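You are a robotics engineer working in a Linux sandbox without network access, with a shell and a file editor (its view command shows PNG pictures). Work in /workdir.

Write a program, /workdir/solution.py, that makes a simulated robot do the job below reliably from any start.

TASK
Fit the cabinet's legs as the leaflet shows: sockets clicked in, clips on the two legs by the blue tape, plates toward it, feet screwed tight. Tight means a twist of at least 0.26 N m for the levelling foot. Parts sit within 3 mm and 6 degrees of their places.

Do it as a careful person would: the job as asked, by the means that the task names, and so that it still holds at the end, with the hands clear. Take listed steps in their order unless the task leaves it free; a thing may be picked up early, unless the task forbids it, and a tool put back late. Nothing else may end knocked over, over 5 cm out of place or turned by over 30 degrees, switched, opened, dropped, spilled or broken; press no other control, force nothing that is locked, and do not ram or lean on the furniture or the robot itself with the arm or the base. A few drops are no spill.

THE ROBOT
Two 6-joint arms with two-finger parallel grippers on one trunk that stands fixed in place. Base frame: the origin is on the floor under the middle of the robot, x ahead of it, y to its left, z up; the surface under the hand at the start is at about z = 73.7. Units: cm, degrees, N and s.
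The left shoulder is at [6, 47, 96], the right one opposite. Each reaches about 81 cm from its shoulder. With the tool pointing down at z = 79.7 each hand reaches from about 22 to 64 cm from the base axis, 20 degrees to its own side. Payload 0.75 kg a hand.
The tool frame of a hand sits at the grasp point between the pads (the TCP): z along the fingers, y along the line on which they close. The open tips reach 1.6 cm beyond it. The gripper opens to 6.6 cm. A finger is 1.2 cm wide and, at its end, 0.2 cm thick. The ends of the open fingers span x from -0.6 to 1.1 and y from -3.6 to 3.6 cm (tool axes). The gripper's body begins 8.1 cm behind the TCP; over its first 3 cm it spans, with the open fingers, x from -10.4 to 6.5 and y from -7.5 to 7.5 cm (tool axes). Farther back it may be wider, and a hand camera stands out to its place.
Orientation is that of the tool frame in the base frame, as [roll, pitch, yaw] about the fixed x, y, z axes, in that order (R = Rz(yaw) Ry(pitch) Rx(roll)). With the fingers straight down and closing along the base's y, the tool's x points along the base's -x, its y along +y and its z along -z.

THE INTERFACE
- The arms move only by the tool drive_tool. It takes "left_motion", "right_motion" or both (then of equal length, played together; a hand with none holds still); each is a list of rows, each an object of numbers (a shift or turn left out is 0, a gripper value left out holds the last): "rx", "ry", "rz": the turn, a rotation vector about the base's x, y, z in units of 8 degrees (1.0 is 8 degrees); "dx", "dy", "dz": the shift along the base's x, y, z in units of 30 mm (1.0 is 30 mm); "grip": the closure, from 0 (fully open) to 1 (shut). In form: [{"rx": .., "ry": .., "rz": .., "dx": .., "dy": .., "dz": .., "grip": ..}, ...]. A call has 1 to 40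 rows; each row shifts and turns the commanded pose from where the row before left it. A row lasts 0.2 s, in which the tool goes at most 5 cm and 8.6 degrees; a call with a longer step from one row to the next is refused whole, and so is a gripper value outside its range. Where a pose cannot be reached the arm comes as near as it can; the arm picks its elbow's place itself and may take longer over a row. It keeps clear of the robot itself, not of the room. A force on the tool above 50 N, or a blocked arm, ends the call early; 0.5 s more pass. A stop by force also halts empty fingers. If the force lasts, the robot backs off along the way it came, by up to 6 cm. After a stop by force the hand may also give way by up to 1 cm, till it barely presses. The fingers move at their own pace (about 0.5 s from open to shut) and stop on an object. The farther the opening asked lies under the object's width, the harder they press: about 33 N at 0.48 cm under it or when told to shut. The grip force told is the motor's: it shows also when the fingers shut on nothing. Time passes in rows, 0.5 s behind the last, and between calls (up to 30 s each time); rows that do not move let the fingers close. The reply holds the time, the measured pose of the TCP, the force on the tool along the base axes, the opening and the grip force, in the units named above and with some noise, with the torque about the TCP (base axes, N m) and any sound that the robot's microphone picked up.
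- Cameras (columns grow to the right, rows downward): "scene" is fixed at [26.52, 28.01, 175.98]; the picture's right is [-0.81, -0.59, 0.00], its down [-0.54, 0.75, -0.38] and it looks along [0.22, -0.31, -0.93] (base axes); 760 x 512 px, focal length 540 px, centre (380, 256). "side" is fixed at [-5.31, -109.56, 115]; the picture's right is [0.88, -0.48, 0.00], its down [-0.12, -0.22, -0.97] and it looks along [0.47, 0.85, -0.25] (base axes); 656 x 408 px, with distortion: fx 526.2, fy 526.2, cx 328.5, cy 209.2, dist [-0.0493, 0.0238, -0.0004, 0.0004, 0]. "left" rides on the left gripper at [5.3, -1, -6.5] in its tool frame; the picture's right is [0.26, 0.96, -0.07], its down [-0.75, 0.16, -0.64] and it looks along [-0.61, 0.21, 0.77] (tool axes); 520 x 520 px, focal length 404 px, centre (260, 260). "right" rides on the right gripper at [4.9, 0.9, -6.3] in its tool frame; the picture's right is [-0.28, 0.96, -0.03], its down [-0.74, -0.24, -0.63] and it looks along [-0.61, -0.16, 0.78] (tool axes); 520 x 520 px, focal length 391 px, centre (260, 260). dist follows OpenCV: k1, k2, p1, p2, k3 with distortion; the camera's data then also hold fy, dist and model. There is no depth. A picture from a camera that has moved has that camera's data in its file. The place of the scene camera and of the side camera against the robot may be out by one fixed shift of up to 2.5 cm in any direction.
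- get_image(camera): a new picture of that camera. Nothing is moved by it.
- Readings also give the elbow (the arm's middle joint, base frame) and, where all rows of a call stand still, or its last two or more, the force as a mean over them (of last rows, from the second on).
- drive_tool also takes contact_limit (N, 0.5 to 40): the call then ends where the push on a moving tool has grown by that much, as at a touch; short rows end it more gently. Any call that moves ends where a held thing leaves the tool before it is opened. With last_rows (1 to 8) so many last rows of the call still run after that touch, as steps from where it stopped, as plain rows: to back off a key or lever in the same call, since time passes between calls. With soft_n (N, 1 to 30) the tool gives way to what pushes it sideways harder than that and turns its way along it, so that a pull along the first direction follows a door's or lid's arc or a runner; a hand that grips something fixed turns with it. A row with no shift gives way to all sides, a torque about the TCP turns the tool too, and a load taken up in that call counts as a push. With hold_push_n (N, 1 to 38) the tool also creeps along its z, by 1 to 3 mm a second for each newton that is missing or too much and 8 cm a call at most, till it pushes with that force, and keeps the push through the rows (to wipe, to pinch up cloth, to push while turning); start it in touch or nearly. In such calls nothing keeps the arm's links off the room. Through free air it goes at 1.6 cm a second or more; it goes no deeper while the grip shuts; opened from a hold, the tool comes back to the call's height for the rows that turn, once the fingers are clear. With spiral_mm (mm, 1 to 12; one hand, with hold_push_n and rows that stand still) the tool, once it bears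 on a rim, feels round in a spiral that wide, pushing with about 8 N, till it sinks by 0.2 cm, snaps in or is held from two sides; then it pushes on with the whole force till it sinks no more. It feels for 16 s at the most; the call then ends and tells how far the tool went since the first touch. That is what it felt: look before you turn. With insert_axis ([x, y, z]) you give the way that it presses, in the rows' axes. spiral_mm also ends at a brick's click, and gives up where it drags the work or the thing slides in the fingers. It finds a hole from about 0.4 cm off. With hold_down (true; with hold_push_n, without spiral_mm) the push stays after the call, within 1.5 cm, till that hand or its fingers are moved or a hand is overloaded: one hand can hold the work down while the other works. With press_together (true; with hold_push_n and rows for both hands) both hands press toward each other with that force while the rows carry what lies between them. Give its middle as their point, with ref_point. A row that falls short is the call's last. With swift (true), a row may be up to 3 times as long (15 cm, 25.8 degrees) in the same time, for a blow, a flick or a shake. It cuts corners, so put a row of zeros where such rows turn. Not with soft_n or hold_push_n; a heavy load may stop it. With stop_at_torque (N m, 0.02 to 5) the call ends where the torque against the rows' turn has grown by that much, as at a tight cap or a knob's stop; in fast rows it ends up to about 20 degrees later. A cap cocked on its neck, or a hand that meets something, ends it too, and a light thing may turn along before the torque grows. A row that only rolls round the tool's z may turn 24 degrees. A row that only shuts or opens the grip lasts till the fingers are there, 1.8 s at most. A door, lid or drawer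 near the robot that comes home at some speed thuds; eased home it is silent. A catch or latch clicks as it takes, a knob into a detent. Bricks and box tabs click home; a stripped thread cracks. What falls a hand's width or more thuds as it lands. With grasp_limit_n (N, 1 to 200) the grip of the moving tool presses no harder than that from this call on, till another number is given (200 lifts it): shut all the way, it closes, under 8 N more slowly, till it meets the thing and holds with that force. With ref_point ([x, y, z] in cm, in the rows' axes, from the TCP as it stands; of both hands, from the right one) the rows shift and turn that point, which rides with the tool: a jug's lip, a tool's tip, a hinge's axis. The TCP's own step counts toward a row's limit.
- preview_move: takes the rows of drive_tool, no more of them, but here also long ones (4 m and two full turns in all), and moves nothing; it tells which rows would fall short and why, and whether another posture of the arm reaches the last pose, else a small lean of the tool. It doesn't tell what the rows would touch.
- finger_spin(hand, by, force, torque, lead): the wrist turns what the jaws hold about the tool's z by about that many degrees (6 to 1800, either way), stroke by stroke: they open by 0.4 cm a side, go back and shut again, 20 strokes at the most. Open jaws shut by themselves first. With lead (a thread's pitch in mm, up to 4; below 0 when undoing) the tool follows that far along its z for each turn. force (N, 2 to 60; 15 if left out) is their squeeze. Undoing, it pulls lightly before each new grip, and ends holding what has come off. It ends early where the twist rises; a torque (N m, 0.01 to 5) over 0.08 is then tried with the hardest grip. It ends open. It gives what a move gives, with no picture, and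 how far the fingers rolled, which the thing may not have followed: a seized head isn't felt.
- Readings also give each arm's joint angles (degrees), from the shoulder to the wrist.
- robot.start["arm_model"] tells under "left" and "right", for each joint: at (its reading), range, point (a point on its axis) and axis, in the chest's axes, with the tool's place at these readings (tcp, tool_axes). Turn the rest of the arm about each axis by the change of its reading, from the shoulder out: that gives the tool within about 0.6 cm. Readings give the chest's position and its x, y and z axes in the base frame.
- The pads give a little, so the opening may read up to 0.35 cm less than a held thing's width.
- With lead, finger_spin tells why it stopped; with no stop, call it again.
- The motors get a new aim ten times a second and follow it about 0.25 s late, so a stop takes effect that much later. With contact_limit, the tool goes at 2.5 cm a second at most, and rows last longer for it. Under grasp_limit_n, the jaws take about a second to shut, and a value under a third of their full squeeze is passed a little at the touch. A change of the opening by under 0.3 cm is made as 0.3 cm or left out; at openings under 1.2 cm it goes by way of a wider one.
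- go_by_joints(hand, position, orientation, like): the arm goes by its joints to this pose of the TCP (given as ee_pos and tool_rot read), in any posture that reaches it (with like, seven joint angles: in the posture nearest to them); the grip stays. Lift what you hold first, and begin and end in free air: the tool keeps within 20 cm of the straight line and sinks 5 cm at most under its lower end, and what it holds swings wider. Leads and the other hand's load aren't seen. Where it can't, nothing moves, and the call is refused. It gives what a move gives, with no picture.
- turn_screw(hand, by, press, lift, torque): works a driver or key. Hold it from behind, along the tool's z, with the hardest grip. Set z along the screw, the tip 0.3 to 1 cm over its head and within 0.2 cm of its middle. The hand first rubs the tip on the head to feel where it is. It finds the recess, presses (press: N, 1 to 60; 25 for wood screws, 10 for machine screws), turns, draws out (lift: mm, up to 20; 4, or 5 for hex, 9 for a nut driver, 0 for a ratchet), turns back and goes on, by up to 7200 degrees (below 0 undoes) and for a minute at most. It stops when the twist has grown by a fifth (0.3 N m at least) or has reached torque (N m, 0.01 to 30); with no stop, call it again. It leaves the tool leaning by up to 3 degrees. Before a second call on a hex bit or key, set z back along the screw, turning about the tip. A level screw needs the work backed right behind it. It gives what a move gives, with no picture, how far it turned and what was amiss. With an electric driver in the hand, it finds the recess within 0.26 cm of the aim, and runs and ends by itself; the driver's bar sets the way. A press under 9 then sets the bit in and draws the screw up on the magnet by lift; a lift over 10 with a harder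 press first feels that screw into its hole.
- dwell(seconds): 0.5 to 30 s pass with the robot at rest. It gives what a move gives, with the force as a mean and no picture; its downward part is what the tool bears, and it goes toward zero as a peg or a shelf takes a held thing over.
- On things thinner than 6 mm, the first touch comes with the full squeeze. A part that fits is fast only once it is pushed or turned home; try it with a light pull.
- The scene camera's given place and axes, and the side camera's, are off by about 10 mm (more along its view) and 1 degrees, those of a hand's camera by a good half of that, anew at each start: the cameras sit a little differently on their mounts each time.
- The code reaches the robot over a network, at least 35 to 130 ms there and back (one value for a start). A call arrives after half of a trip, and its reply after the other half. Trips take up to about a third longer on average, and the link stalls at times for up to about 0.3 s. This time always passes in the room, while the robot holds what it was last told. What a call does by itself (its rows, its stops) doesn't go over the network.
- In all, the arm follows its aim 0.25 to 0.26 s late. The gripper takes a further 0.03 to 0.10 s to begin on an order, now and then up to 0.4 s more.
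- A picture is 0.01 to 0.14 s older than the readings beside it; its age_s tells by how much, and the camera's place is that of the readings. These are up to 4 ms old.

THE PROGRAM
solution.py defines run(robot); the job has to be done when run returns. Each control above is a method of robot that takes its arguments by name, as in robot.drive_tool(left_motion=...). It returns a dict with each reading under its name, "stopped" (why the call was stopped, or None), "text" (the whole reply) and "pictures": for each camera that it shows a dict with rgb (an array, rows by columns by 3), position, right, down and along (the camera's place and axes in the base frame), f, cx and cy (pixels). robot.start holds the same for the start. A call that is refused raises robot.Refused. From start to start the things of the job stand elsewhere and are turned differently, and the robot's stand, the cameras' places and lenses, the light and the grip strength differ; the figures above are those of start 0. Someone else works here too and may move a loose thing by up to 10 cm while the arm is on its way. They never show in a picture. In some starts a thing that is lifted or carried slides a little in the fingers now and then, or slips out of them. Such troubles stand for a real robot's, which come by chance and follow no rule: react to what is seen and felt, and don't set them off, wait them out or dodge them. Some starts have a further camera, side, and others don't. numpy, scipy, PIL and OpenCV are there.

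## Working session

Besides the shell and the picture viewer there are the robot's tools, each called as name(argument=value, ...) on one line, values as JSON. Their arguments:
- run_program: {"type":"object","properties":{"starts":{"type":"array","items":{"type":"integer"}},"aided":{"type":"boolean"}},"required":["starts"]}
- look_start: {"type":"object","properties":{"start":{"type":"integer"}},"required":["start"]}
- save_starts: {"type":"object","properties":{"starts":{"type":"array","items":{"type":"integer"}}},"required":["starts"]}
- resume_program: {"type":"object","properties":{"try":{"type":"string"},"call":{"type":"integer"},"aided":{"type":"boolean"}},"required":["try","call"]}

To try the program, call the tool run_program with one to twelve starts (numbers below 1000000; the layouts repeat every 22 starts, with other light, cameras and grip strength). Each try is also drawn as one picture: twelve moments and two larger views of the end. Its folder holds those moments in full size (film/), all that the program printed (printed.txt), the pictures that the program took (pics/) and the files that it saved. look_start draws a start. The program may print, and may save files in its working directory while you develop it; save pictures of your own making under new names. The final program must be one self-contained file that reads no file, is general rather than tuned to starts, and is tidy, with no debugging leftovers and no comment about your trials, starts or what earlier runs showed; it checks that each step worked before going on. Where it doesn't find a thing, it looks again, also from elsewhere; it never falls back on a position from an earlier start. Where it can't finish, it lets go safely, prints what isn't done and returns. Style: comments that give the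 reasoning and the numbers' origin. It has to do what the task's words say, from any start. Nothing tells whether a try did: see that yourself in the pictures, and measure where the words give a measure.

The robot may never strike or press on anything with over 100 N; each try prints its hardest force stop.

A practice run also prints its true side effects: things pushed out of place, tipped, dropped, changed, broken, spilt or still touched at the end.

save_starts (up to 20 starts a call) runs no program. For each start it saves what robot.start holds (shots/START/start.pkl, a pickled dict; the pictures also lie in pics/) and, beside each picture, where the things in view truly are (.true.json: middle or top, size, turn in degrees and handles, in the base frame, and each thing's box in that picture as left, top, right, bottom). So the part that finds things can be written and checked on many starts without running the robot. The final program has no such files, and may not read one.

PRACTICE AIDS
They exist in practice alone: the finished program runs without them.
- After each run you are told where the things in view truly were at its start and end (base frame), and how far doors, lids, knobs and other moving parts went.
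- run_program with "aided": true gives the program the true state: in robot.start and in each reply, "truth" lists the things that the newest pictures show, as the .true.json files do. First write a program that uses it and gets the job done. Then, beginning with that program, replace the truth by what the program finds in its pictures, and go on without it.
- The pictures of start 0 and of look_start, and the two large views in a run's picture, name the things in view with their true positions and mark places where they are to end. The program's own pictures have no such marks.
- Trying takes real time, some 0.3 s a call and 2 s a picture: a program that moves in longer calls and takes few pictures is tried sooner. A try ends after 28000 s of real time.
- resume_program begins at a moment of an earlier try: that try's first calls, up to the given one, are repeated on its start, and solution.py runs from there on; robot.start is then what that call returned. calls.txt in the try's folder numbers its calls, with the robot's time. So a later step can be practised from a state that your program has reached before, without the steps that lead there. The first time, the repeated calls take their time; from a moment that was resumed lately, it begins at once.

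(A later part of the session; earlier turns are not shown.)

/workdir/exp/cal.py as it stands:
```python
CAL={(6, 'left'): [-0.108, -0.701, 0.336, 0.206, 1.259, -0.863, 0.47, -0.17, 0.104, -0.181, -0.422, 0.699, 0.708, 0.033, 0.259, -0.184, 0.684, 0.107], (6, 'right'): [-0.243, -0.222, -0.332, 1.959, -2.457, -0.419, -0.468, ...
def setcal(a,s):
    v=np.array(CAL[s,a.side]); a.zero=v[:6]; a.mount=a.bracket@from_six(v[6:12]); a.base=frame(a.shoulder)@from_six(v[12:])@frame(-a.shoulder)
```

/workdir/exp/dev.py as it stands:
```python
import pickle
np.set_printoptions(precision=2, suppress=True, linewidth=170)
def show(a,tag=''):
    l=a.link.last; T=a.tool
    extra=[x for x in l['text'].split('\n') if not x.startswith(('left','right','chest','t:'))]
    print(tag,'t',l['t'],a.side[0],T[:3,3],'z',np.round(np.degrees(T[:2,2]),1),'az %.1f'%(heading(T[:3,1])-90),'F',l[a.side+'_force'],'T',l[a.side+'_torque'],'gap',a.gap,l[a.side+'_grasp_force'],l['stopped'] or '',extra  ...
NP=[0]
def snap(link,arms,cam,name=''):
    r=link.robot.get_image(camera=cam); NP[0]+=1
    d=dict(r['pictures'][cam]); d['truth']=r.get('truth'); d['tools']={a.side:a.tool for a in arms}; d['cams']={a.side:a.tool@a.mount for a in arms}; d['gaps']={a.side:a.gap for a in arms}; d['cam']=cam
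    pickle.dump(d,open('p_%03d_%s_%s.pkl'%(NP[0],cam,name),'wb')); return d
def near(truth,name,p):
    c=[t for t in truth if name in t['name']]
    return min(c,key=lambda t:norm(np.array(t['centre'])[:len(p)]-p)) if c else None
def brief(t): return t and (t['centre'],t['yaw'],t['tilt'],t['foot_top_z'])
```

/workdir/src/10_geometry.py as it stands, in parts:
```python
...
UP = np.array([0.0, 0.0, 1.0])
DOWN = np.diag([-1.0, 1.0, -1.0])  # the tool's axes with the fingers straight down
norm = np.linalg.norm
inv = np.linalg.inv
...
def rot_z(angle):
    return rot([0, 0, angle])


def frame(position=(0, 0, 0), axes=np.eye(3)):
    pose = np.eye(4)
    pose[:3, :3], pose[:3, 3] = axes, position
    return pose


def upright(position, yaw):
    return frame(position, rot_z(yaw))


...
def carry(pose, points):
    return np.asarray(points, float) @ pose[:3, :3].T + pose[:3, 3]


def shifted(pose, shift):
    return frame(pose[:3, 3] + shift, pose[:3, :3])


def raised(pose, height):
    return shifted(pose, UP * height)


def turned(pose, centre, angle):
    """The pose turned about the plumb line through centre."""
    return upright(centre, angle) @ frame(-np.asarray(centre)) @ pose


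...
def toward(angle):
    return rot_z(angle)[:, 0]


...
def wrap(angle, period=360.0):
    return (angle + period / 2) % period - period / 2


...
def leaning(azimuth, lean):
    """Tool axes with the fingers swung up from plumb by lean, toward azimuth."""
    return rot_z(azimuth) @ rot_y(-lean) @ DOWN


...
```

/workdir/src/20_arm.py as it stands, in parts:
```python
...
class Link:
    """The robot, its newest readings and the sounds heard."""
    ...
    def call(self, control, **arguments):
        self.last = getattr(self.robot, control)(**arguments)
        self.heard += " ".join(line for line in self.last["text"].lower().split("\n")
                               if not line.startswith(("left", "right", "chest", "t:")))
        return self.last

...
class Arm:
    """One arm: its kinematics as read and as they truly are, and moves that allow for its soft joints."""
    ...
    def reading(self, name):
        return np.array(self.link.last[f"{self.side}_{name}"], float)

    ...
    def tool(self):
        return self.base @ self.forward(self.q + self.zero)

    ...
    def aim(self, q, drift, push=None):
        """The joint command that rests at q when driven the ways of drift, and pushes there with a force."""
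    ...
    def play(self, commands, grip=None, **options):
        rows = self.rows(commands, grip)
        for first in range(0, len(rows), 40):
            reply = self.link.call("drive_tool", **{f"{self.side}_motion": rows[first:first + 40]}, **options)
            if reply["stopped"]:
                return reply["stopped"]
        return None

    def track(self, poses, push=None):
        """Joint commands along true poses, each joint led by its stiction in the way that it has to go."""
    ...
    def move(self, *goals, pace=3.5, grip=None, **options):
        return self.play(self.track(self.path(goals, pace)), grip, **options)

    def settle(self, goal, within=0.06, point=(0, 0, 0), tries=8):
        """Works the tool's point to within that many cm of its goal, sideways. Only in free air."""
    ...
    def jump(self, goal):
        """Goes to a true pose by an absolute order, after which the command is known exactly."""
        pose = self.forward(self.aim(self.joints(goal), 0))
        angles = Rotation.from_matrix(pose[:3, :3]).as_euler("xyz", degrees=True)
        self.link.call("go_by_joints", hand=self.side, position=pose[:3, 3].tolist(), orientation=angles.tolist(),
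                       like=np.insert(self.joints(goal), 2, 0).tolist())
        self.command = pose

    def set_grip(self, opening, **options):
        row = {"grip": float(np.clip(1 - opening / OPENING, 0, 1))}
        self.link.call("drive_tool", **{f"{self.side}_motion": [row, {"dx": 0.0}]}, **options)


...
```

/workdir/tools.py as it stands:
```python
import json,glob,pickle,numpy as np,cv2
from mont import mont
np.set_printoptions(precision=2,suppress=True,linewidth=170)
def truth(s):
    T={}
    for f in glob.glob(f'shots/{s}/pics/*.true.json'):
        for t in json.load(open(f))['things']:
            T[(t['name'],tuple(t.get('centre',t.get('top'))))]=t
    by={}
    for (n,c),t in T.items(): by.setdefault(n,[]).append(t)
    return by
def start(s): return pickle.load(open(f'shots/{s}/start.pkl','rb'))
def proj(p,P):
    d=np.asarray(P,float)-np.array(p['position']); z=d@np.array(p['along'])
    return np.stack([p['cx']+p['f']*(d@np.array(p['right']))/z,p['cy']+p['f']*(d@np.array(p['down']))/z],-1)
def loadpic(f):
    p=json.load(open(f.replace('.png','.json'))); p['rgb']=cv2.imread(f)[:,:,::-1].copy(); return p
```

View /workdir/v/a.png

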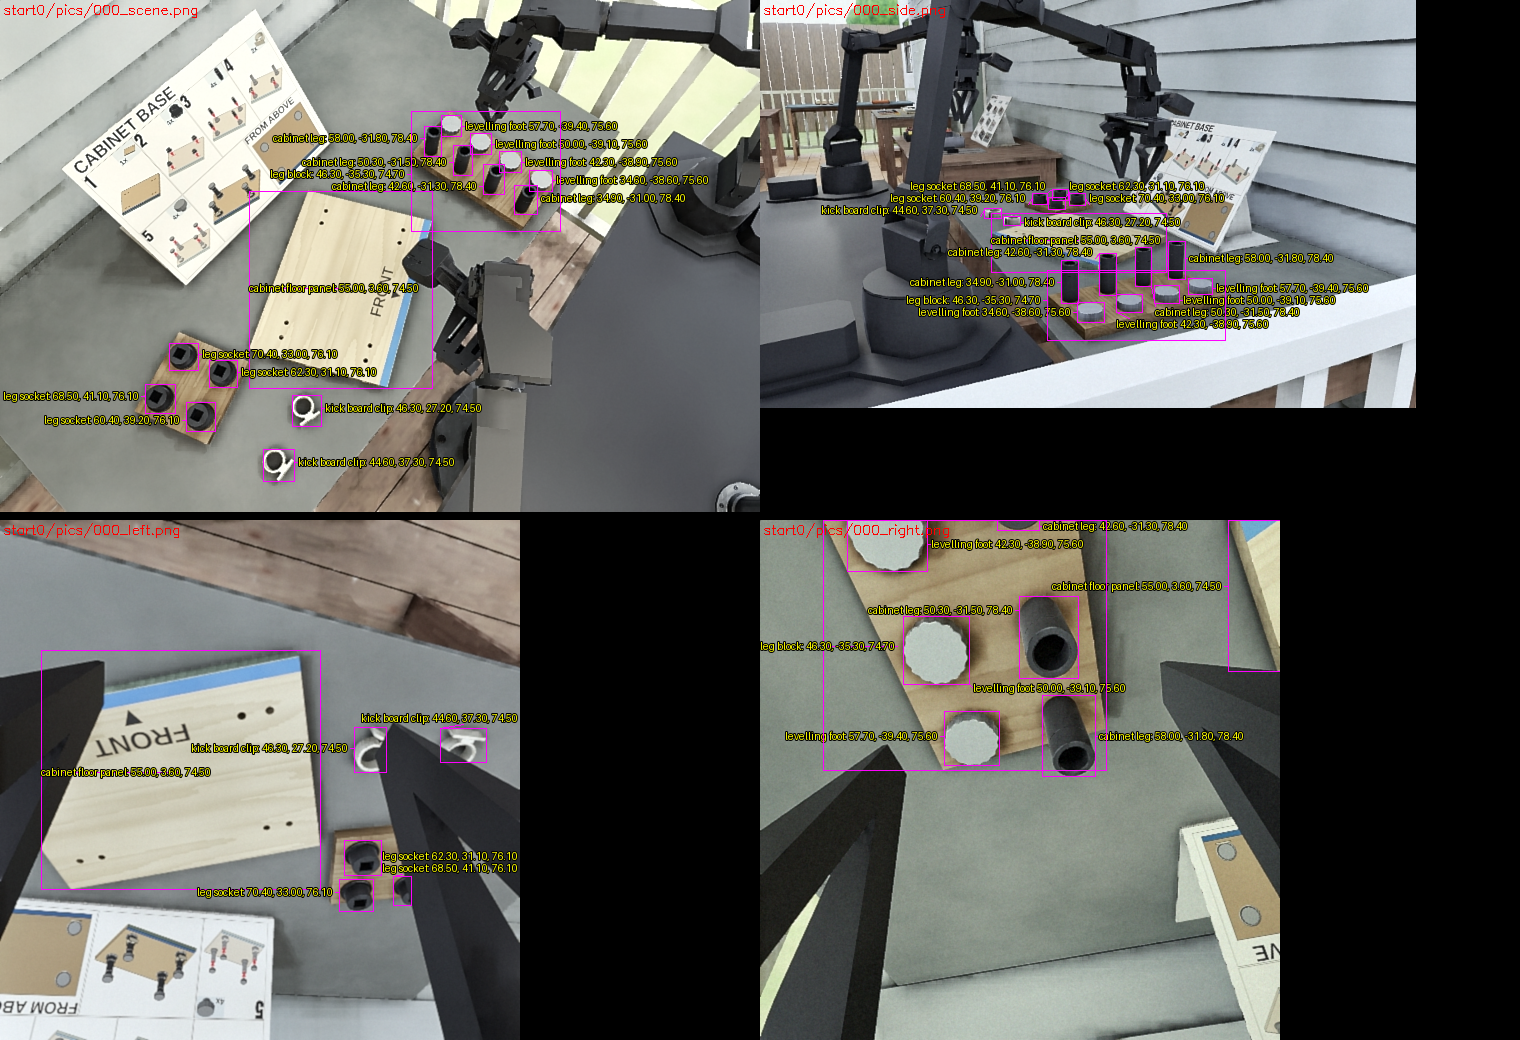

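```bash
cd /workdir && cat > exp/e3.py <<'EOF'
def run(robot):
    link=Link(robot); L,R=arms=Arm(link,'left'),Arm(link,'right'); tr=robot.start['truth']; sc=.971
    for a in arms: setcal(a,6)
    P=upright([50.7,6.6,75.67],-89); NL=carry(P,np.array([-13.5,-9,0])*sc)
    L.jump(frame([40,35,95],DOWN)); R.jump(frame([35,-35,97],DOWN))
    def tru(a,name,tag=''):
        t=near(snap(link,arms,a.side,tag)['truth'] or [],name,a.tool[:3,3])
        if t is None or norm(t['centre']-a.tool[:3,3])>12: t=near(snap(link,arms,'side',tag)['truth'] or [],name,a.tool[:3,3])
        print('   truth',tag,brief(t)); return t
    def pick(a,t,az,depth,lift,ln=0,off=np.zeros(3)):
        c=lambda t: (np.array(t['centre'])+rot_z(t['yaw'])@off)[:2]
        G=frame([*c(t),t['foot_top_z'][1]-depth],leaning(az,ln))
        a.move(raised(G,10),raised(G,3+depth)); a.settle(raised(G,3+depth),.1); snap(link,arms,a.side,'pre')
        a.move(G,pace=1.5); a.settle(G)
        a.set_grip(0); show(a,'shut'); H=inv(a.tool)@upright([*c(t),t['foot_top_z'][0]],t['yaw'])
        a.move(raised(G,2.5),pace=.6); a.move(raised(G,lift)); t=tru(a,t['name'],'held')
        if t: H2=inv(a.tool)@upright([*c(t),t['foot_top_z'][0]],t['yaw']); print('H',H[:3,3],H2[:3,3]); return H2
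        return H
    def press(a,G,depth,forces=(3,6,10,15,20,25,30)):
        a.move(raised(G,4),raised(G,.4)); print('settle',a.settle(raised(G,.4),.05)); show(a,'hover'); snap(link,arms,a.side,'hover'); print('touch z',G[2,3])
        for d in np.arange(0,depth+.01,.4):
            a.move(raised(G,-d),pace=.3); show(a,'d%.1f'%d)
            if a.tool[2,3]>G[2,3]-d+.5: break
        for f in forces:
            T=raised(G,a.tool[2,3]-G[2,3]-.1); a.play(a.track([T,T],-UP*f)); show(a,'f%d'%f)
    def letgo(a,name,w=6.6):
        T=a.tool; a.drift*=0; a.play([a.aim(a.q,0)]*2); show(a,'relax'); tru(a,name,'in'); a.set_grip(w); a.move(raised(T,5),pace=1.5); t=tru(a,name,'after'); a.move(raised(T,10),grip=6.6); return t
    H=pick(L,near(tr,'socket',[59.8,39.7]),-22,0.2,8)
    press(L,upright(NL,-89)@inv(H),1.2,(10,20)); s=letgo(L,'socket')
    X=np.array([43,3,75.67])
    def hand(name,t,az,depth,ln,w,R=R,X=X,to=50):
        H=pick(R,t,az,depth,13,ln); G=upright(X,t['yaw']+to-az)@inv(H); R.move(raised(G,11)); press(R,G,0,(2,)); t=letgo(R,name,w); R.move(frame([35,35*np.sign(R.shoulder[1]),97],DOWN)); return t
    t=hand('cabinet leg',near(tr,'cabinet leg',[62,-25]),15,3.,25,4)
    H=pick(L,t,wrap(t['yaw']+40,90)-40,1.5,6); yaw=t['yaw']+wrap(-89-t['yaw'],90)
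    press(L,upright([*s['centre'][:2],s['foot_top_z'][1]],yaw)@inv(H),1.6,(5,15)); leg=letgo(L,'cabinet leg'); L.move(frame([44,35,92],DOWN))
    t=near(tr,'clip',[46.9,37.9]); H=pick(L,t,t['yaw']+90,-.1,14,off=np.array([0,.45,0])); L.move(frame([*NL[:2],91],DOWN))
    press(L,upright([*leg['centre'][:2],leg['foot_top_z'][1]],-89)@inv(H),7.2,(3,6,10,15)); snap(link,arms,'side','clip'); letgo(L,'clip'); L.move(frame([40,35,95],DOWN)); snap(link,arms,'side','clip')
    t=hand('foot',near(tr,'foot',[62,-33]),15,-.3,25,5.6)
    H=pick(L,t,-40,-.3,12); L.move(frame([*NL[:2],92],leaning(-40,0)))
    G=upright([*leg['centre'][:2],leg['foot_top_z'][1]],t['yaw'])@inv(H)
    press(L,G,.8,(3,6)); tru(L,'foot','set')
    for i in range(5):
        r=link.call('finger_spin',hand='left',by=360,lead=4,torque=.35); show(L,'spin'); tru(L,'foot','spin'); print([k for k in r if 'left' not in k and 'right' not in k])
    link.call('drive_tool',left_motion=[dict(dz=.5,grip=0)]*5)
    snap(link,arms,'left','end');snap(link,arms,'scene');snap(link,arms,'side')
    L.jump(frame([40,35,95],DOWN))
    t=hand('socket',near(tr,'socket',[59.8,31]),-22,0,20,4.8,L,np.array([44,0,75.67]),-50)
    snap(link,arms,'scene');snap(link,arms,'side')
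EOF
cat src/10_geometry.py src/20_arm.py exp/dev.py exp/cal.py exp/e3.py > solution.py
```

```text
(no output)
```

run_program(starts=[6], aided=true)

```text
start 6: the program ran to its end; ended at 535 s after 232 calls; force stops 0; side effects: none; picture: runs/011_start6/film.png
truly, at the start (base frame, cm): cabinet floor panel middle [50.7, 6.6, 74.8], turned -89.0 degrees; cabinet leg middle [38.3, -23.8, 78.8], turned 87.0 degrees; kick board clip middle [38.3, 42.6, 74.8], turned -29.0 degrees; cabinet leg middle [46.3, -24.3, 78.8], turned 1.0 degrees; kick board clip middle [46.9, 37.9, 74.8], turned -101.0 degrees; cabinet leg middle [54.3, -24.8, 78.8], turned -98.0 degrees; cabinet leg middle [62.4, -25.3, 78.8], turned 172.0 degrees; leg socket middle [63.1, 47.8, 76.4], turned -112.0 degrees; levelling foot middle [37.8, -31.7, 75.9], turned 57.0 degrees; leg socket middle [59.8, 39.7, 76.4], turned -112.0 degrees; levelling foot middle [45.8, -32.2, 75.9], turned 96.0 degrees; leg socket middle [71.2, 44.4, 76.4], turned -112.0 degrees; levelling foot middle [53.9, -32.7, 75.9], turned 51.0 degrees; leg socket middle [67.8, 36.4, 76.4], turned -112.0 degrees; levelling foot middle [61.9, -33.2, 75.9], turned -23.0 degrees; leg block middle [50.1, -28.6, 75.0], turned -93.0 degrees
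truly, at the end (base frame, cm): cabinet floor panel middle [50.6, 6.6, 74.8], turned -89.0 degrees; cabinet leg middle [38.3, -23.8, 78.8], turned 86.0 degrees; kick board clip middle [38.3, 42.6, 74.8], turned -29.0 degrees; cabinet leg middle [46.3, -24.3, 78.8], turned 0.0 degrees; kick board clip middle [41.3, 20.1, 79.4], turned -92.0 degrees; cabinet leg middle [54.4, -24.8, 78.8], turned -98.0 degrees; cabinet leg middle [41.7, 20.4, 81.3], turned -179.0 degrees; leg socket middle [63.1, 47.7, 76.4], turned -112.0 degrees; levelling foot middle [37.8, -31.7, 75.9], turned 56.0 degrees; leg socket middle [41.7, 19.7, 76.7], turned -89.0 degrees; levelling foot middle [45.8, -32.2, 75.9], turned 95.0 degrees; leg socket middle [71.1, 44.4, 76.4], turned -112.0 degrees; levelling foot middle [53.9, -32.7, 75.9], turned 51.0 degrees; leg socket middle [67.8, 36.3, 76.4], turned -112.0 degrees; levelling foot middle [41.6, 21.1, 86.8], turned -84.0 degrees; leg block middle [50.1, -28.6, 75.0], turned -94.0 degrees
 271.5 l [41.91 19.46 85.64] z [-0.7  1.8] az -215.5 F [3.3, -2.2, 0.1] T [-0.03, 0.09, 0.03] gap 6.57 0.0  ['fingers rolled: 153.0', 'strokes: 5']
   truth spin ([41.7, 19.6, 86.8], -136.0, 0, [85.1, 88.4])
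['stopped', 'text', 't', 'chest position', 'chest axes', 'fingers rolled', 'strokes', 'truth', 'pictures']
spin t 300.4 l [41.6  19.43 85.73] z [-1.5  2.1] az -207.8 F [2.8, -2.3, -0.5] T [0.08, 0.12, 0.15] gap 3.82 12.8 the arm has no room for the strokes ['fingers rolled: 3.0', 'strokes: 3', 'stopped: the arm has no room for the strokes']
   truth spin ([41.6, 19.2, 86.8], -136.0, 2, [85.0, 88.6])
['stopped', 'text', 't', 'chest position', 'chest axes', 'fingers rolled', 'strokes', 'truth', 'pictures']
spin t 362.5 l [42.11 19.11 84.9 ] z [-1.3  2.1] az -212.6 F [1.9, -1.7, 0.9] T [0.1, 0.04, 0.03] gap 6.61 0.0  ['fingers rolled: 85.0', 'strokes: 3']
   truth spin ([41.7, 19.5, 86.7], 144.0, 0, [85.0, 88.4])
['stopped', 'text', 't', 'chest position', 'chest axes', 'fingers rolled', 'strokes', 'truth', 'pictures']
spin t 431.4 l [42.23 19.03 83.44] z [-1.1  3.2] az -200.2 F [0.1, -0.5, 2.0] T [0.09, -0.01, 0.07] gap 6.61 0.0  ['fingers rolled: 63.0', 'strokes: 3']
   truth spin ([41.7, 19.5, 86.7], 84.0, 0, [85.0, 88.3])
['stopped', 'text', 't', 'chest position', 'chest axes', 'fingers rolled', 'strokes', 'truth', 'pictures']
spin t 500.7 l [42.14 19.05 81.58] z [-1.3  4.8] az -217.8 F [2.2, -1.0, 2.1] T [-0.01, 0.12, 0.06] gap 6.61 0.0  ['fingers rolled: 172.0', 'strokes: 4']
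   truth spin ([41.6, 19.4, 86.5], -84.0, 1, [84.9, 88.2])
['stopped', 'text', 't', 'chest position', 'chest axes', 'fingers rolled', 'strokes', 'truth', 'pictures']
shut t 514.8 l [59.84 39.63 78.28] z [18.3 -7.5] az -21.9 F [0.0, -0.7, 2.7] T [0.01, 0.14, 0.01] gap 0.0 25.8  
   truth held ([63.1, 47.7, 76.4], -112.0, 0, [74.5, 78.3])
H [1.36 0.06 3.52] [ 5.62  8.6  15.85]
settle 0
hover t 524.0 l [37.3  -5.48 92.82] z [ 12.6 -15.1] az -49.6 F [-0.6, -0.3, 2.9] T [0.08, 0.08, 0.0] gap 0.0 25.9  
touch z 92.46929985500122
d0.0 t 525.4 l [37.38 -5.44 92.41] z [ 12.7 -14.7] az -50.0 F [0.4, -0.2, 1.5] T [0.12, 0.0, 0.09] gap 0.0 25.7  
f2 t 526.3 l [37.29 -5.44 92.3 ] z [ 12.5 -14.7] az -49.9 F [6.0, -10.5, 0.3] T [0.11, 0.0, 0.0] gap 0.0 25.5  
relax t 527.2 l [37.28 -5.45 92.3 ] z [ 12.4 -14.7] az -49.9 F [-0.5, -0.1, -1.5] T [-0.04, -0.07, -0.01] gap 0.0 26.0  
   truth in ([41.7, 19.7, 76.7], -89.0, 8, [74.5, 78.9])
   truth after ([41.7, 19.7, 76.7], -89.0, 8, [74.5, 78.9])
```

```bash
cd /workdir && cut -c1-190 runs/011_start6/printed.txt | sed -n 1,105p; cd runs/011_start6; ls *.pkl | tr '\n' ' '
```

```text
shut t 10.8 l [59.83 39.63 78.18] z [ 0.1 -0. ] az -22.1 F [-10.1, 2.5, 2.3] T [0.04, -0.05, -0.09] gap 3.92 33.1  
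   truth held ([59.6, 39.5, 84.3], -112.0, 0, [82.4, 86.2])
H [0.06 0.05 3.68] [ 0.11 -0.21  3.74]
settle 1
hover t 17.7 l [41.8  19.77 79.78] z [0.1 0.1] az 1.0 F [4.9, -4.2, -4.9] T [-0.12, -0.06, -0.06] gap 3.92 32.8  
touch z 79.41371717982219
d0.0 t 19.1 l [41.88 19.68 79.47] z [-0.  -0.2] az 1.0 F [-4.3, 2.9, 0.4] T [0.02, 0.03, 0.02] gap 3.92 32.8  
d0.4 t 20.4 l [41.97 19.66 79.43] z [ 0.3 -0.2] az 0.9 F [-4.0, 2.0, 6.7] T [-0.03, -0.04, -0.02] gap 3.92 32.9  
d0.8 t 22.0 l [41.96 19.67 79.39] z [ 0.3 -0.2] az 1.0 F [-5.7, 2.8, 12.3] T [-0.09, 0.05, -0.04] gap 3.92 33.2  
f10 t 22.9 l [41.94 19.67 79.39] z [ 0.2 -0.2] az 1.0 F [0.4, -1.1, 10.0] T [0.15, -0.16, 0.01] gap 3.92 33.3  
f20 t 23.9 l [41.91 19.68 79.35] z [ 0.2 -0.2] az 1.0 F [1.1, -0.9, 19.5] T [-0.06, -0.23, 0.0] gap 3.92 33.4  
relax t 24.8 l [41.9  19.68 79.38] z [ 0.2 -0.2] az 1.0 F [0.9, -1.3, 0.4] T [0.04, -0.09, 0.0] gap 3.92 32.6  
   truth in ([41.8, 19.6, 77.4], -89.0, 0, [75.5, 79.3])
   truth after ([41.8, 19.6, 77.4], -89.0, 2, [75.4, 79.4])
shut t 37.0 r [ 62.38 -25.28  80.31] z [23.3  6.4] az 14.9 F [-0.6, 0.8, 0.0] T [-0.04, 0.14, -0.04] gap 2.99 32.7  
   truth held ([62.3, -25.4, 91.7], 177.0, 3, [87.1, 96.3])
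H [ 2.53 -0.05  5.46] [ 2.46 -0.07  5.48]
settle 2
hover t 46.8 r [42.92  3.03 82.03] z [16.9 17.1] az 45.3 F [3.0, 5.7, -1.2] T [-0.16, 0.02, 0.05] gap 2.99 33.4  
touch z 81.67557806415776
d0.0 t 48.2 r [43.03  3.15 81.96] z [17.1 17.4] az 45.4 F [-3.8, -4.4, 2.8] T [0.08, -0.12, 0.06] gap 2.99 33.1  
f2 t 49.1 r [43.04  3.17 81.95] z [17.2 17.5] az 45.4 F [1.5, 3.4, 3.5] T [0.1, -0.13, 0.0] gap 2.99 32.9  
relax t 50.1 r [43.03  3.21 81.97] z [17.1 17.7] az 45.4 F [-1.3, -1.5, -0.7] T [-0.01, -0.04, -0.03] gap 2.99 32.8  
   truth in ([43.1, 3.2, 80.2], -153.0, 2, [75.6, 84.8])
   truth after ([43.0, 3.2, 80.2], -153.0, 0, [75.6, 84.7])
shut t 72.0 l [43.04  3.29 83.05] z [-0.2 -0. ] az -62.9 F [9.8, -12.0, 3.3] T [0.21, 0.13, 0.09] gap 2.95 33.5  
   truth held ([42.8, 3.1, 86.0], -153.0, 1, [81.4, 90.5])
H [-0.07 -0.05  7.45] [-0.18 -0.19  7.42]
settle 3
hover t 79.7 l [42.01 19.77 87.23] z [-0.1  0.3] az -89.0 F [-4.3, 2.8, -1.8] T [-0.08, -0.1, 0.04] gap 2.95 33.2  
touch z 86.81780983986408
d0.0 t 81.1 l [42.03 19.75 86.86] z [-0.2  0.3] az -89.0 F [0.1, 0.3, 2.0] T [0.04, -0.06, 0.03] gap 2.95 33.6  
d0.4 t 82.4 l [41.9  19.82 86.4 ] z [-0.4  0.5] az -89.0 F [-4.2, 1.8, 0.1] T [0.0, -0.09, -0.03] gap 2.95 33.5  
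d0.8 t 83.8 l [41.95 19.8  85.99] z [-0.2  0.4] az -89.1 F [-0.6, 1.5, 1.8] T [0.03, 0.15, 0.0] gap 2.95 32.9  
d1.2 t 85.1 l [42.05 19.72 85.65] z [0.  0.2] az -88.9 F [1.5, -1.0, 1.7] T [0.01, 0.11, -0.04] gap 2.95 32.8  
d1.6 t 86.5 l [42.   19.72 85.35] z [-0.1  0.2] az -88.9 F [1.2, -0.4, 3.5] T [0.15, 0.08, 0.02] gap 2.95 33.1  
f5 t 87.4 l [41.82 19.86 84.94] z [-0.6  0.6] az -89.2 F [-3.1, 2.1, 1.6] T [-0.1, -0.17, 0.05] gap 2.95 33.3  
f15 t 88.4 l [41.8  19.77 84.16] z [-0.8  0.6] az -89.0 F [2.6, -1.8, 7.6] T [-0.13, 0.1, -0.07] gap 2.95 32.6  
relax t 89.3 l [41.81 19.77 84.17] z [-0.7  0.7] az -89.0 F [4.3, -4.6, 0.3] T [0.06, 0.03, 0.0] gap 2.95 32.6  
   truth in ([41.7, 19.6, 81.4], -179.0, 0, [76.9, 85.9])
   truth after ([41.7, 19.6, 81.4], -179.0, 0, [76.9, 85.9])
shut t 102.4 l [47.29 37.77 75.7 ] z [-0.2 -0. ] az -10.8 F [-5.2, 1.0, 3.0] T [0.0, -0.16, 0.05] gap 3.92 32.9  
   truth held ([46.8, 37.8, 88.9], -102.0, 0, [88.0, 89.7])
H [-0.05  0.06  1.8 ] [ 0.04 -0.14  1.79]
settle 1
hover t 110.4 l [41.78 19.76 88.12] z [-0.1 -0.1] az 1.9 F [0.0, 0.9, 3.2] T [0.07, -0.07, -0.11] gap 3.92 32.8  
touch z 87.69056980791416
d0.0 t 111.8 l [41.74 19.73 87.8 ] z [-0.1 -0.1] az 1.9 F [0.8, -0.4, 2.7] T [-0.03, 0.08, -0.03] gap 3.92 33.0  
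d0.4 t 113.2 l [41.68 19.77 87.34] z [-0.  -0.1] az 1.9 F [-2.8, 2.4, 1.5] T [-0.11, -0.05, -0.03] gap 3.92 32.7  
d0.8 t 114.5 l [41.7  19.77 87.01] z [-0.2 -0. ] az 1.9 F [-4.8, 3.6, 0.4] T [-0.12, -0.03, 0.05] gap 3.92 32.3  
d1.2 t 115.9 l [41.75 19.71 86.52] z [ 0.1 -0.2] az 1.9 F [2.3, -1.5, 1.7] T [0.04, 0.11, -0.01] gap 3.92 33.3  
d1.6 t 117.2 l [41.75 19.72 86.16] z [-0.  -0.1] az 1.9 F [1.6, -0.5, 1.7] T [0.03, 0.08, 0.0] gap 3.92 33.2  
d2.0 t 118.5 l [41.73 19.72 85.77] z [-0.  -0.1] az 2.0 F [-0.2, 0.2, 1.7] T [0.01, 0.14, -0.04] gap 3.92 33.0  
d2.4 t 119.9 l [41.72 19.74 85.36] z [-0.  -0.1] az 2.0 F [2.2, -1.7, 2.1] T [0.01, 0.14, -0.01] gap 3.92 33.1  
d2.8 t 121.2 l [41.71 19.76 84.94] z [-0.1 -0. ] az 2.0 F [0.1, 0.1, 2.1] T [0.02, 0.09, -0.02] gap 3.92 32.8  
d3.2 t 122.6 l [41.62 19.8  84.49] z [-0.3  0.1] az 2.0 F [0.3, 0.6, 1.2] T [0.0, 0.05, -0.03] gap 3.92 33.0  
d3.6 t 124.0 l [41.75 19.73 84.21] z [ 0.  -0.1] az 1.9 F [-4.1, 3.4, 1.9] T [-0.14, -0.04, 0.03] gap 3.92 32.8  
d4.0 t 125.3 l [41.75 19.71 83.67] z [ 0.  -0.1] az 1.9 F [-0.9, -1.2, 1.3] T [-0.01, 0.11, -0.03] gap 3.92 32.9  
d4.4 t 126.7 l [41.7 19.7 83.4] z [-0.1 -0.1] az 2.0 F [-2.7, 0.5, 1.3] T [-0.01, -0.1, 0.03] gap 3.92 32.8  
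d4.8 t 128.1 l [41.66 19.72 82.98] z [-0.1 -0.1] az 2.0 F [-2.0, 1.8, 2.1] T [-0.03, -0.01, 0.04] gap 3.92 32.9  
d5.2 t 129.5 l [41.74 19.7  82.66] z [ 0.  -0.2] az 2.0 F [-3.8, 3.4, 1.4] T [-0.09, -0.05, -0.05] gap 3.92 32.5  
d5.6 t 130.8 l [41.66 19.72 82.11] z [-0.2 -0. ] az 2.0 F [-0.9, 0.4, 2.3] T [0.05, -0.06, 0.05] gap 3.92 33.1  
d6.0 t 132.2 l [41.73 19.66 81.78] z [-0.1 -0.1] az 1.8 F [0.5, 0.1, 2.0] T [0.02, 0.14, 0.14] gap 3.92 33.3  
d6.4 t 133.5 l [41.75 19.73 81.37] z [-0.1  0. ] az 2.0 F [2.7, -2.8, 1.5] T [0.01, 0.08, -0.07] gap 3.92 33.4  
d6.8 t 134.9 l [41.71 19.62 81.07] z [-0.1 -0.2] az 1.7 F [-3.3, 0.7, 2.7] T [0.02, -0.02, 0.05] gap 3.92 32.6  
d7.2 t 136.2 l [41.77 19.7  80.59] z [ 0.1 -0.2] az 1.9 F [1.1, -1.6, 1.1] T [0.03, 0.13, 0.08] gap 3.92 33.5  
f3 t 137.2 l [41.73 19.72 80.56] z [ 0.1 -0.1] az 1.9 F [-4.8, 5.3, 2.6] T [-0.04, -0.16, 0.01] gap 3.92 33.2  
f6 t 138.1 l [41.77 19.72 80.54] z [-0.1 -0. ] az 2.0 F [-3.7, 3.2, 5.3] T [-0.11, -0.19, -0.04] gap 3.92 33.6  
f10 t 139.0 l [41.75 19.71 80.24] z [-0.  -0.2] az 2.0 F [3.9, -3.1, 6.8] T [0.0, -0.19, 0.06] gap 3.92 32.7  ['heard: snap']
f15 t 140.0 l [41.79 19.68 80.15] z [-0.2 -0.1] az 1.9 F [-1.8, 0.4, 13.8] T [-0.31, -0.1, 0.14] gap 3.92 33.0  
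relax t 141.0 l [41.79 19.68 80.17] z [-0.2 -0.1] az 1.9 F [2.8, -2.3, 0.0] T [-0.07, 0.02, -0.06] gap 3.92 32.4  
   truth in ([41.2, 19.6, 79.1], -89.0, 0, [78.3, 80.0])
   truth after ([41.2, 19.6, 79.1], -89.0, 0, [78.3, 80.0])
shut t 155.9 r [ 61.91 -33.04  77.96] z [23.4  6.4] az 15.1 F [1.6, 1.3, 3.4] T [-0.06, -0.01, -0.08] gap 4.46 33.2  
   truth held ([61.7, -33.2, 88.8], -22.0, 0, [87.2, 90.5])
H [ 1.59 -0.16  3.29] [ 1.62 -0.08  3.24]
settle 8
hover t 170.5 r [43.01  3.19 79.71] z [15.6 18.3] az 49.6 F [2.3, 2.0, -0.9] T [0.14, -0.02, -0.02] gap 4.46 32.8  
touch z 79.29254164842283
d0.0 t 171.9 r [43.01  3.19 79.63] z [15.5 18.3] az 49.6 F [-8.5, -11.1, 4.1] T [0.11, -0.13, 0.0] gap 4.46 32.9  
f2 t 172.9 r [43.01  3.19 79.63] z [15.6 18.3] az 49.5 F [-1.1, -1.8, 4.0] T [0.1, -0.1, 0.13] gap 4.46 33.3  
relax t 173.8 r [42.99  3.19 79.62] z [15.5 18.2] az 49.4 F [0.2, 0.6, 0.1] T [0.16, -0.04, -0.04] gap 4.46 33.0  
   truth in ([42.9, 3.0, 77.3], 12.0, 1, [75.6, 79.0])
   truth after ([42.9, 3.0, 77.3], 12.0, 0, [75.6, 78.9])
shut t 195.6 l [42.89  2.99 79.23] z [-0.3  0.2] az -40.0 F [-8.0, 11.0, 2.2] T [0.12, 0.0, 0.02] gap 4.46 33.1  
   truth held ([42.7, 3.0, 89.0], 12.0, 0, [87.3, 90.6])
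H [-0.02  0.01  3.63] [ 0.01 -0.18  3.59]
settle 3
hover t 204.7 l [41.81 19.73 89.99] z [-0.5  0.1] az -39.9 F [-6.3, 5.6, -0.5] T [0.01, -0.1, -0.09] gap 4.46 33.0  
touch z 89.49316934105661
d0.0 t 206.1 l [41.87 19.73 89.5 ] z [-0.1  0. ] az -39.9 F [-2.3, 2.3, 1.4] T [0.0, 0.09, 0.0] gap 4.46 33.1  
d0.4 t 207.4 l [41.93 19.72 89.12] z [-0.2  0.1] az -39.9 F [0.8, 0.3, 0.6] T [-0.01, 0.09, -0.04] gap 4.46 33.3  
d0.8 t 208.8 l [41.9  19.71 88.7 ] z [-0.2  0. ] az -39.9 F [-0.3, 0.3, 2.5] T [0.05, 0.18, -0.05] gap 4.46 33.2  
f3 t 209.8 l [41.89 19.71 88.69] z [-0.2  0. ] az -39.9 F [-2.5, 1.8, 2.1] T [-0.03, -0.16, 0.0] gap 4.46 33.5  
f6 t 210.7 l [41.9  19.71 88.67] z [-0.1 -0.1] az -39.9 F [5.0, -3.5, 7.7] T [0.18, 0.09, 0.03] gap 4.46 32.5  
   truth set ([41.8, 19.5, 86.9], 12.0, 0, [85.2, 88.5])
spin t 271.5 l [41.91 19.46 85.64] z [-0.7  1.8] az -215.5 F [3.3, -2.2, 0.1] T [-0.03, 0.09, 0.03] gap 6.57 0.0  ['fingers rolled: 153.0', 'strokes: 5']
   truth spin ([41.7, 19.6, 86.8], -136.0, 0, [85.1, 88.4])
['stopped', 'text', 't', 'chest position', 'chest axes', 'fingers rolled', 'strokes', 'truth', 'pictures']
spin t 300.4 l [41.6  19.43 85.73] z [-1.5  2.1] az -207.8 F [2.8, -2.3, -0.5] T [0.08, 0.12, 0.15] gap 3.82 12.8 the arm has no room for the strokes ['fingers rolled: 3.0', 'strokes: 3', 's
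   truth spin ([41.6, 19.2, 86.8], -136.0, 2, [85.0, 88.6])
['stopped', 'text', 't', 'chest position', 'chest axes', 'fingers rolled', 'strokes', 'truth', 'pictures']
spin t 362.5 l [42.11 19.11 84.9 ] z [-1.3  2.1] az -212.6 F [1.9, -1.7, 0.9] T [0.1, 0.04, 0.03] gap 6.61 0.0  ['fingers rolled: 85.0', 'strokes: 3']
   truth spin ([41.7, 19.5, 86.7], 144.0, 0, [85.0, 88.4])
['stopped', 'text', 't', 'chest position', 'chest axes', 'fingers rolled', 'strokes', 'truth', 'pictures']
p_001_left_pre.pkl p_002_left_held.pkl p_003_left_hover.pkl p_004_left_in.pkl p_005_left_after.pkl p_006_right_pre.pkl p_007_right_held.pkl p_008_right_hover.pkl p_009_right_in.pkl p_010_right_after.pkl p_011_left_pre.pkl p_012_left_held.pkl p_013_left_hover.pkl p_014_left_in.pkl p_015_left_after.pkl p_016_left_pre.pkl p_017_left_held.pkl p_018_left_hover.pkl p_019_side_clip.pkl p_020_left_in.pkl p_021_left_after.pkl p_022_side_clip.pkl p_023_right_pre.pkl p_024_right_held.pkl p_025_right_hover.pkl p_026_right_in.pkl p_027_right_after.pkl p_028_left_pre.pkl p_029_left_held.pkl p_030_left_hover.pkl p_031_left_set.pkl p_032_left_spin.pkl p_033_left_spin.pkl p_034_left_spin.pkl p_035_left_spin.pkl p_036_left_spin.pkl p_037_left_end.pkl p_038_scene_.pkl p_039_side_.pkl p_040_left_pre.pkl p_041_left_held.pkl p_042_side_held.pkl p_043_left_hover.pkl p_044_left_in.pkl p_045_side_in.pkl p_046_left_after.pkl p_047_side_after.pkl p_048_scene_.pkl p_049_side_.pkl 
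```

View /workdir/runs/011_start6/film.png

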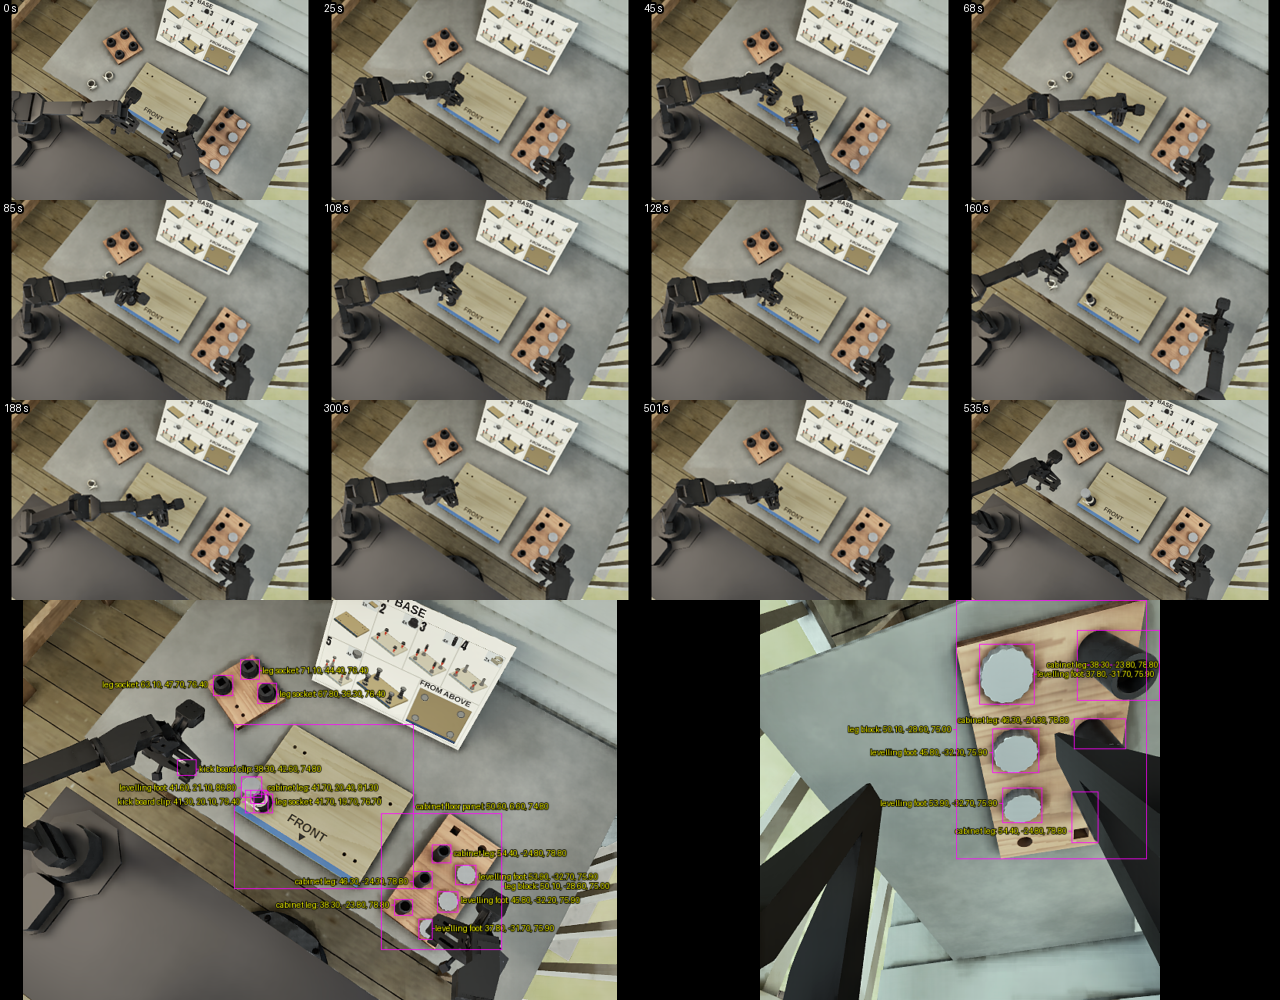

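```bash
cd /workdir
python3 -c "
from tools import *
s=start(6); print(s['arm_model']['left']['range'],s['arm_model']['right']['range'])"
cat > exp/e4.py <<'EOF'
def run(robot):
    link=Link(robot); L,R=arms=Arm(link,'left'),Arm(link,'right'); tr=robot.start['truth']; sc=.971
    for a in arms: setcal(a,6)
    P=upright([50.7,6.6,75.67],-89); NR=carry(P,np.array([13.5,-9,0])*sc)
    L.jump(frame([40,35,95],DOWN)); R.jump(frame([35,-35,97],DOWN))
    def tru(a,name,tag=''):
        t=near(snap(link,arms,a.side,tag)['truth'] or [],name,a.tool[:3,3])
        if t is None or norm(t['centre']-a.tool[:3,3])>12: t=near(snap(link,arms,'side',tag)['truth'] or [],name,a.tool[:3,3])
        print('   truth',tag,brief(t)); return t
    def pick(a,t,az,depth,lift,ln=0,off=np.zeros(3)):
        c=lambda t: (np.array(t['centre'])+rot_z(t['yaw'])@off)[:2]
        G=frame([*c(t),t['foot_top_z'][1]-depth],leaning(az,ln))
        a.move(raised(G,12),raised(G,3+depth)); a.settle(raised(G,3+depth),.1)
        a.move(G,pace=1.5); a.settle(G)
        a.set_grip(0); show(a,'shut'); H=inv(a.tool)@upright([*c(t),t['foot_top_z'][0]],t['yaw'])
        a.move(raised(G,2.5),pace=.6); a.move(raised(G,lift)); t=tru(a,t['name'],'held')
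        if t: H2=inv(a.tool)@upright([*c(t),t['foot_top_z'][0]],t['yaw']); print('H',H[:3,3],H2[:3,3]); return H2
        return H
    def press(a,G,depth,forces=(3,6,10,15,20,25,30),search=False):
        a.move(raised(G,4),raised(G,.4)); print('settle',a.settle(raised(G,.4),.05)); show(a,'hover'); print('touch z',G[2,3])
        a.move(raised(G,-.1),pace=.2); show(a,'touch')
        if search:
            for r in (.1,.2,.3):
                a.play(a.track([shifted(G,toward(k*30)*r) for k in range(14)]+[G,G],-UP*5)); show(a,'circle %.1f'%r)
                if a.tool[2,3]<G[2,3]-.15: break
            G=frame([*a.tool[:2,3],G[2,3]],G[:3,:3])
        for d in np.arange(.4,depth+.01,.4):
            a.move(raised(G,-d),pace=.3); show(a,'d%.1f'%d)
            if a.tool[2,3]>G[2,3]-d+.5: break
        for f in forces:
            T=raised(G,a.tool[2,3]-G[2,3]-.1); a.play(a.track([T,T],-UP*f)); show(a,'f%d'%f)
    def letgo(a,name,w=6.6):
        T=a.tool; a.drift*=0; a.play([a.aim(a.q,0)]*2); show(a,'relax'); a.set_grip(w); a.move(raised(T,5),pace=1.5); t=tru(a,name,'after'); a.move(raised(T,10),grip=6.6); return t
    def hand(name,t,az,depth,ln,w,R,X,to):
        H=pick(R,t,az,depth,8,ln); G=upright(X,t['yaw']+to-az)@inv(H); R.move(raised(G,7)); press(R,G,0,(2,)); t=letgo(R,name,w); R.move(frame([35,35*np.sign(R.shoulder[1]),97],DOWN)); return t
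    t=hand('socket',near(tr,'socket',[67.8,36.4]),-22,0,25,4.8,L,np.array([44,2,75.67]),-40)
    H=pick(R,t,30,0.2,6)
    press(R,upright(NR+[.12,.12,0],-89)@inv(H),1.2,(10,20),True); s=letgo(R,'socket')
    t=near(tr,'cabinet leg',[38,-24]); R.move(frame([38,-20,95],DOWN))
    H=pick(R,t,wrap(t['yaw'],90),1.5,8); yaw=t['yaw']+wrap(-89-t['yaw'],90)
    press(R,upright([*s['centre'][:2],s['foot_top_z'][1]],yaw)@inv(H),2.0,(5,15)); leg=letgo(R,'cabinet leg')
    t=near(tr,'foot',[38,-33]); H=pick(R,t,0,-.3,16); R.move(frame([*NR[:2],93],leaning(120,0)))
    G=upright([*leg['centre'][:2],leg['foot_top_z'][1]],t['yaw']+120)@inv(H)
    press(R,G,.8,(3,)); tru(R,'foot','set')
    a=R; C=carry(G,H[:3,3]); G=raised(G,a.tool[2,3]-G[2,3]); done=False
    for stroke in range(12):
        for ang in range(30,181,30):
            z=a.tool[2,3]-G[2,3]
            st=a.play(a.track([raised(turned(G,C,-(ang-30+k*5)),z) for k in range(1,7)],-UP*3),stop_at_torque=.25); show(a,'s%d %d'%(stroke,ang))
            if st or abs(a.reading('torque')[2])>.28: done=True; break
        tru(a,'foot','stroke')
        if done: break
        T=a.tool; z=T[2,3]-G[2,3]; a.play(a.track([T,T])); a.set_grip(6.0)
        a.play(a.track([raised(turned(G,C,-k),z) for k in range(176,-1,-8)])); a.settle(raised(G,z)); a.set_grip(0); show(a,'regrip')
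    for k in range(12):
        link.call('drive_tool',right_motion=[dict(rz=-1/8)]); show(a,'more')
    tru(a,'foot','end')
    for k in range(6):
        link.call('drive_tool',right_motion=[dict(rz=-3/8)]); show(a,'more')
    tru(a,'foot','end')
    link.call('drive_tool',right_motion=[dict(grip=0)]*3+[dict(dz=.5,grip=0)]*5)
    snap(link,arms,'right','end');snap(link,arms,'side')
EOF
cat src/10_geometry.py src/20_arm.py exp/dev.py exp/cal.py exp/e4.py > solution.py
```

```text
[[-175.0, 175.0], [-104.0, 70.0], [0.0, 0.0], [2.0, 178.0], [-175.0, 175.0], [-105.0, 126.0], [-175.0, 175.0]] [[-175.0, 175.0], [-104.0, 70.0], [0.0, 0.0], [2.0, 178.0], [-175.0, 175.0], [-105.0, 126.0], [-175.0, 175.0]]
```

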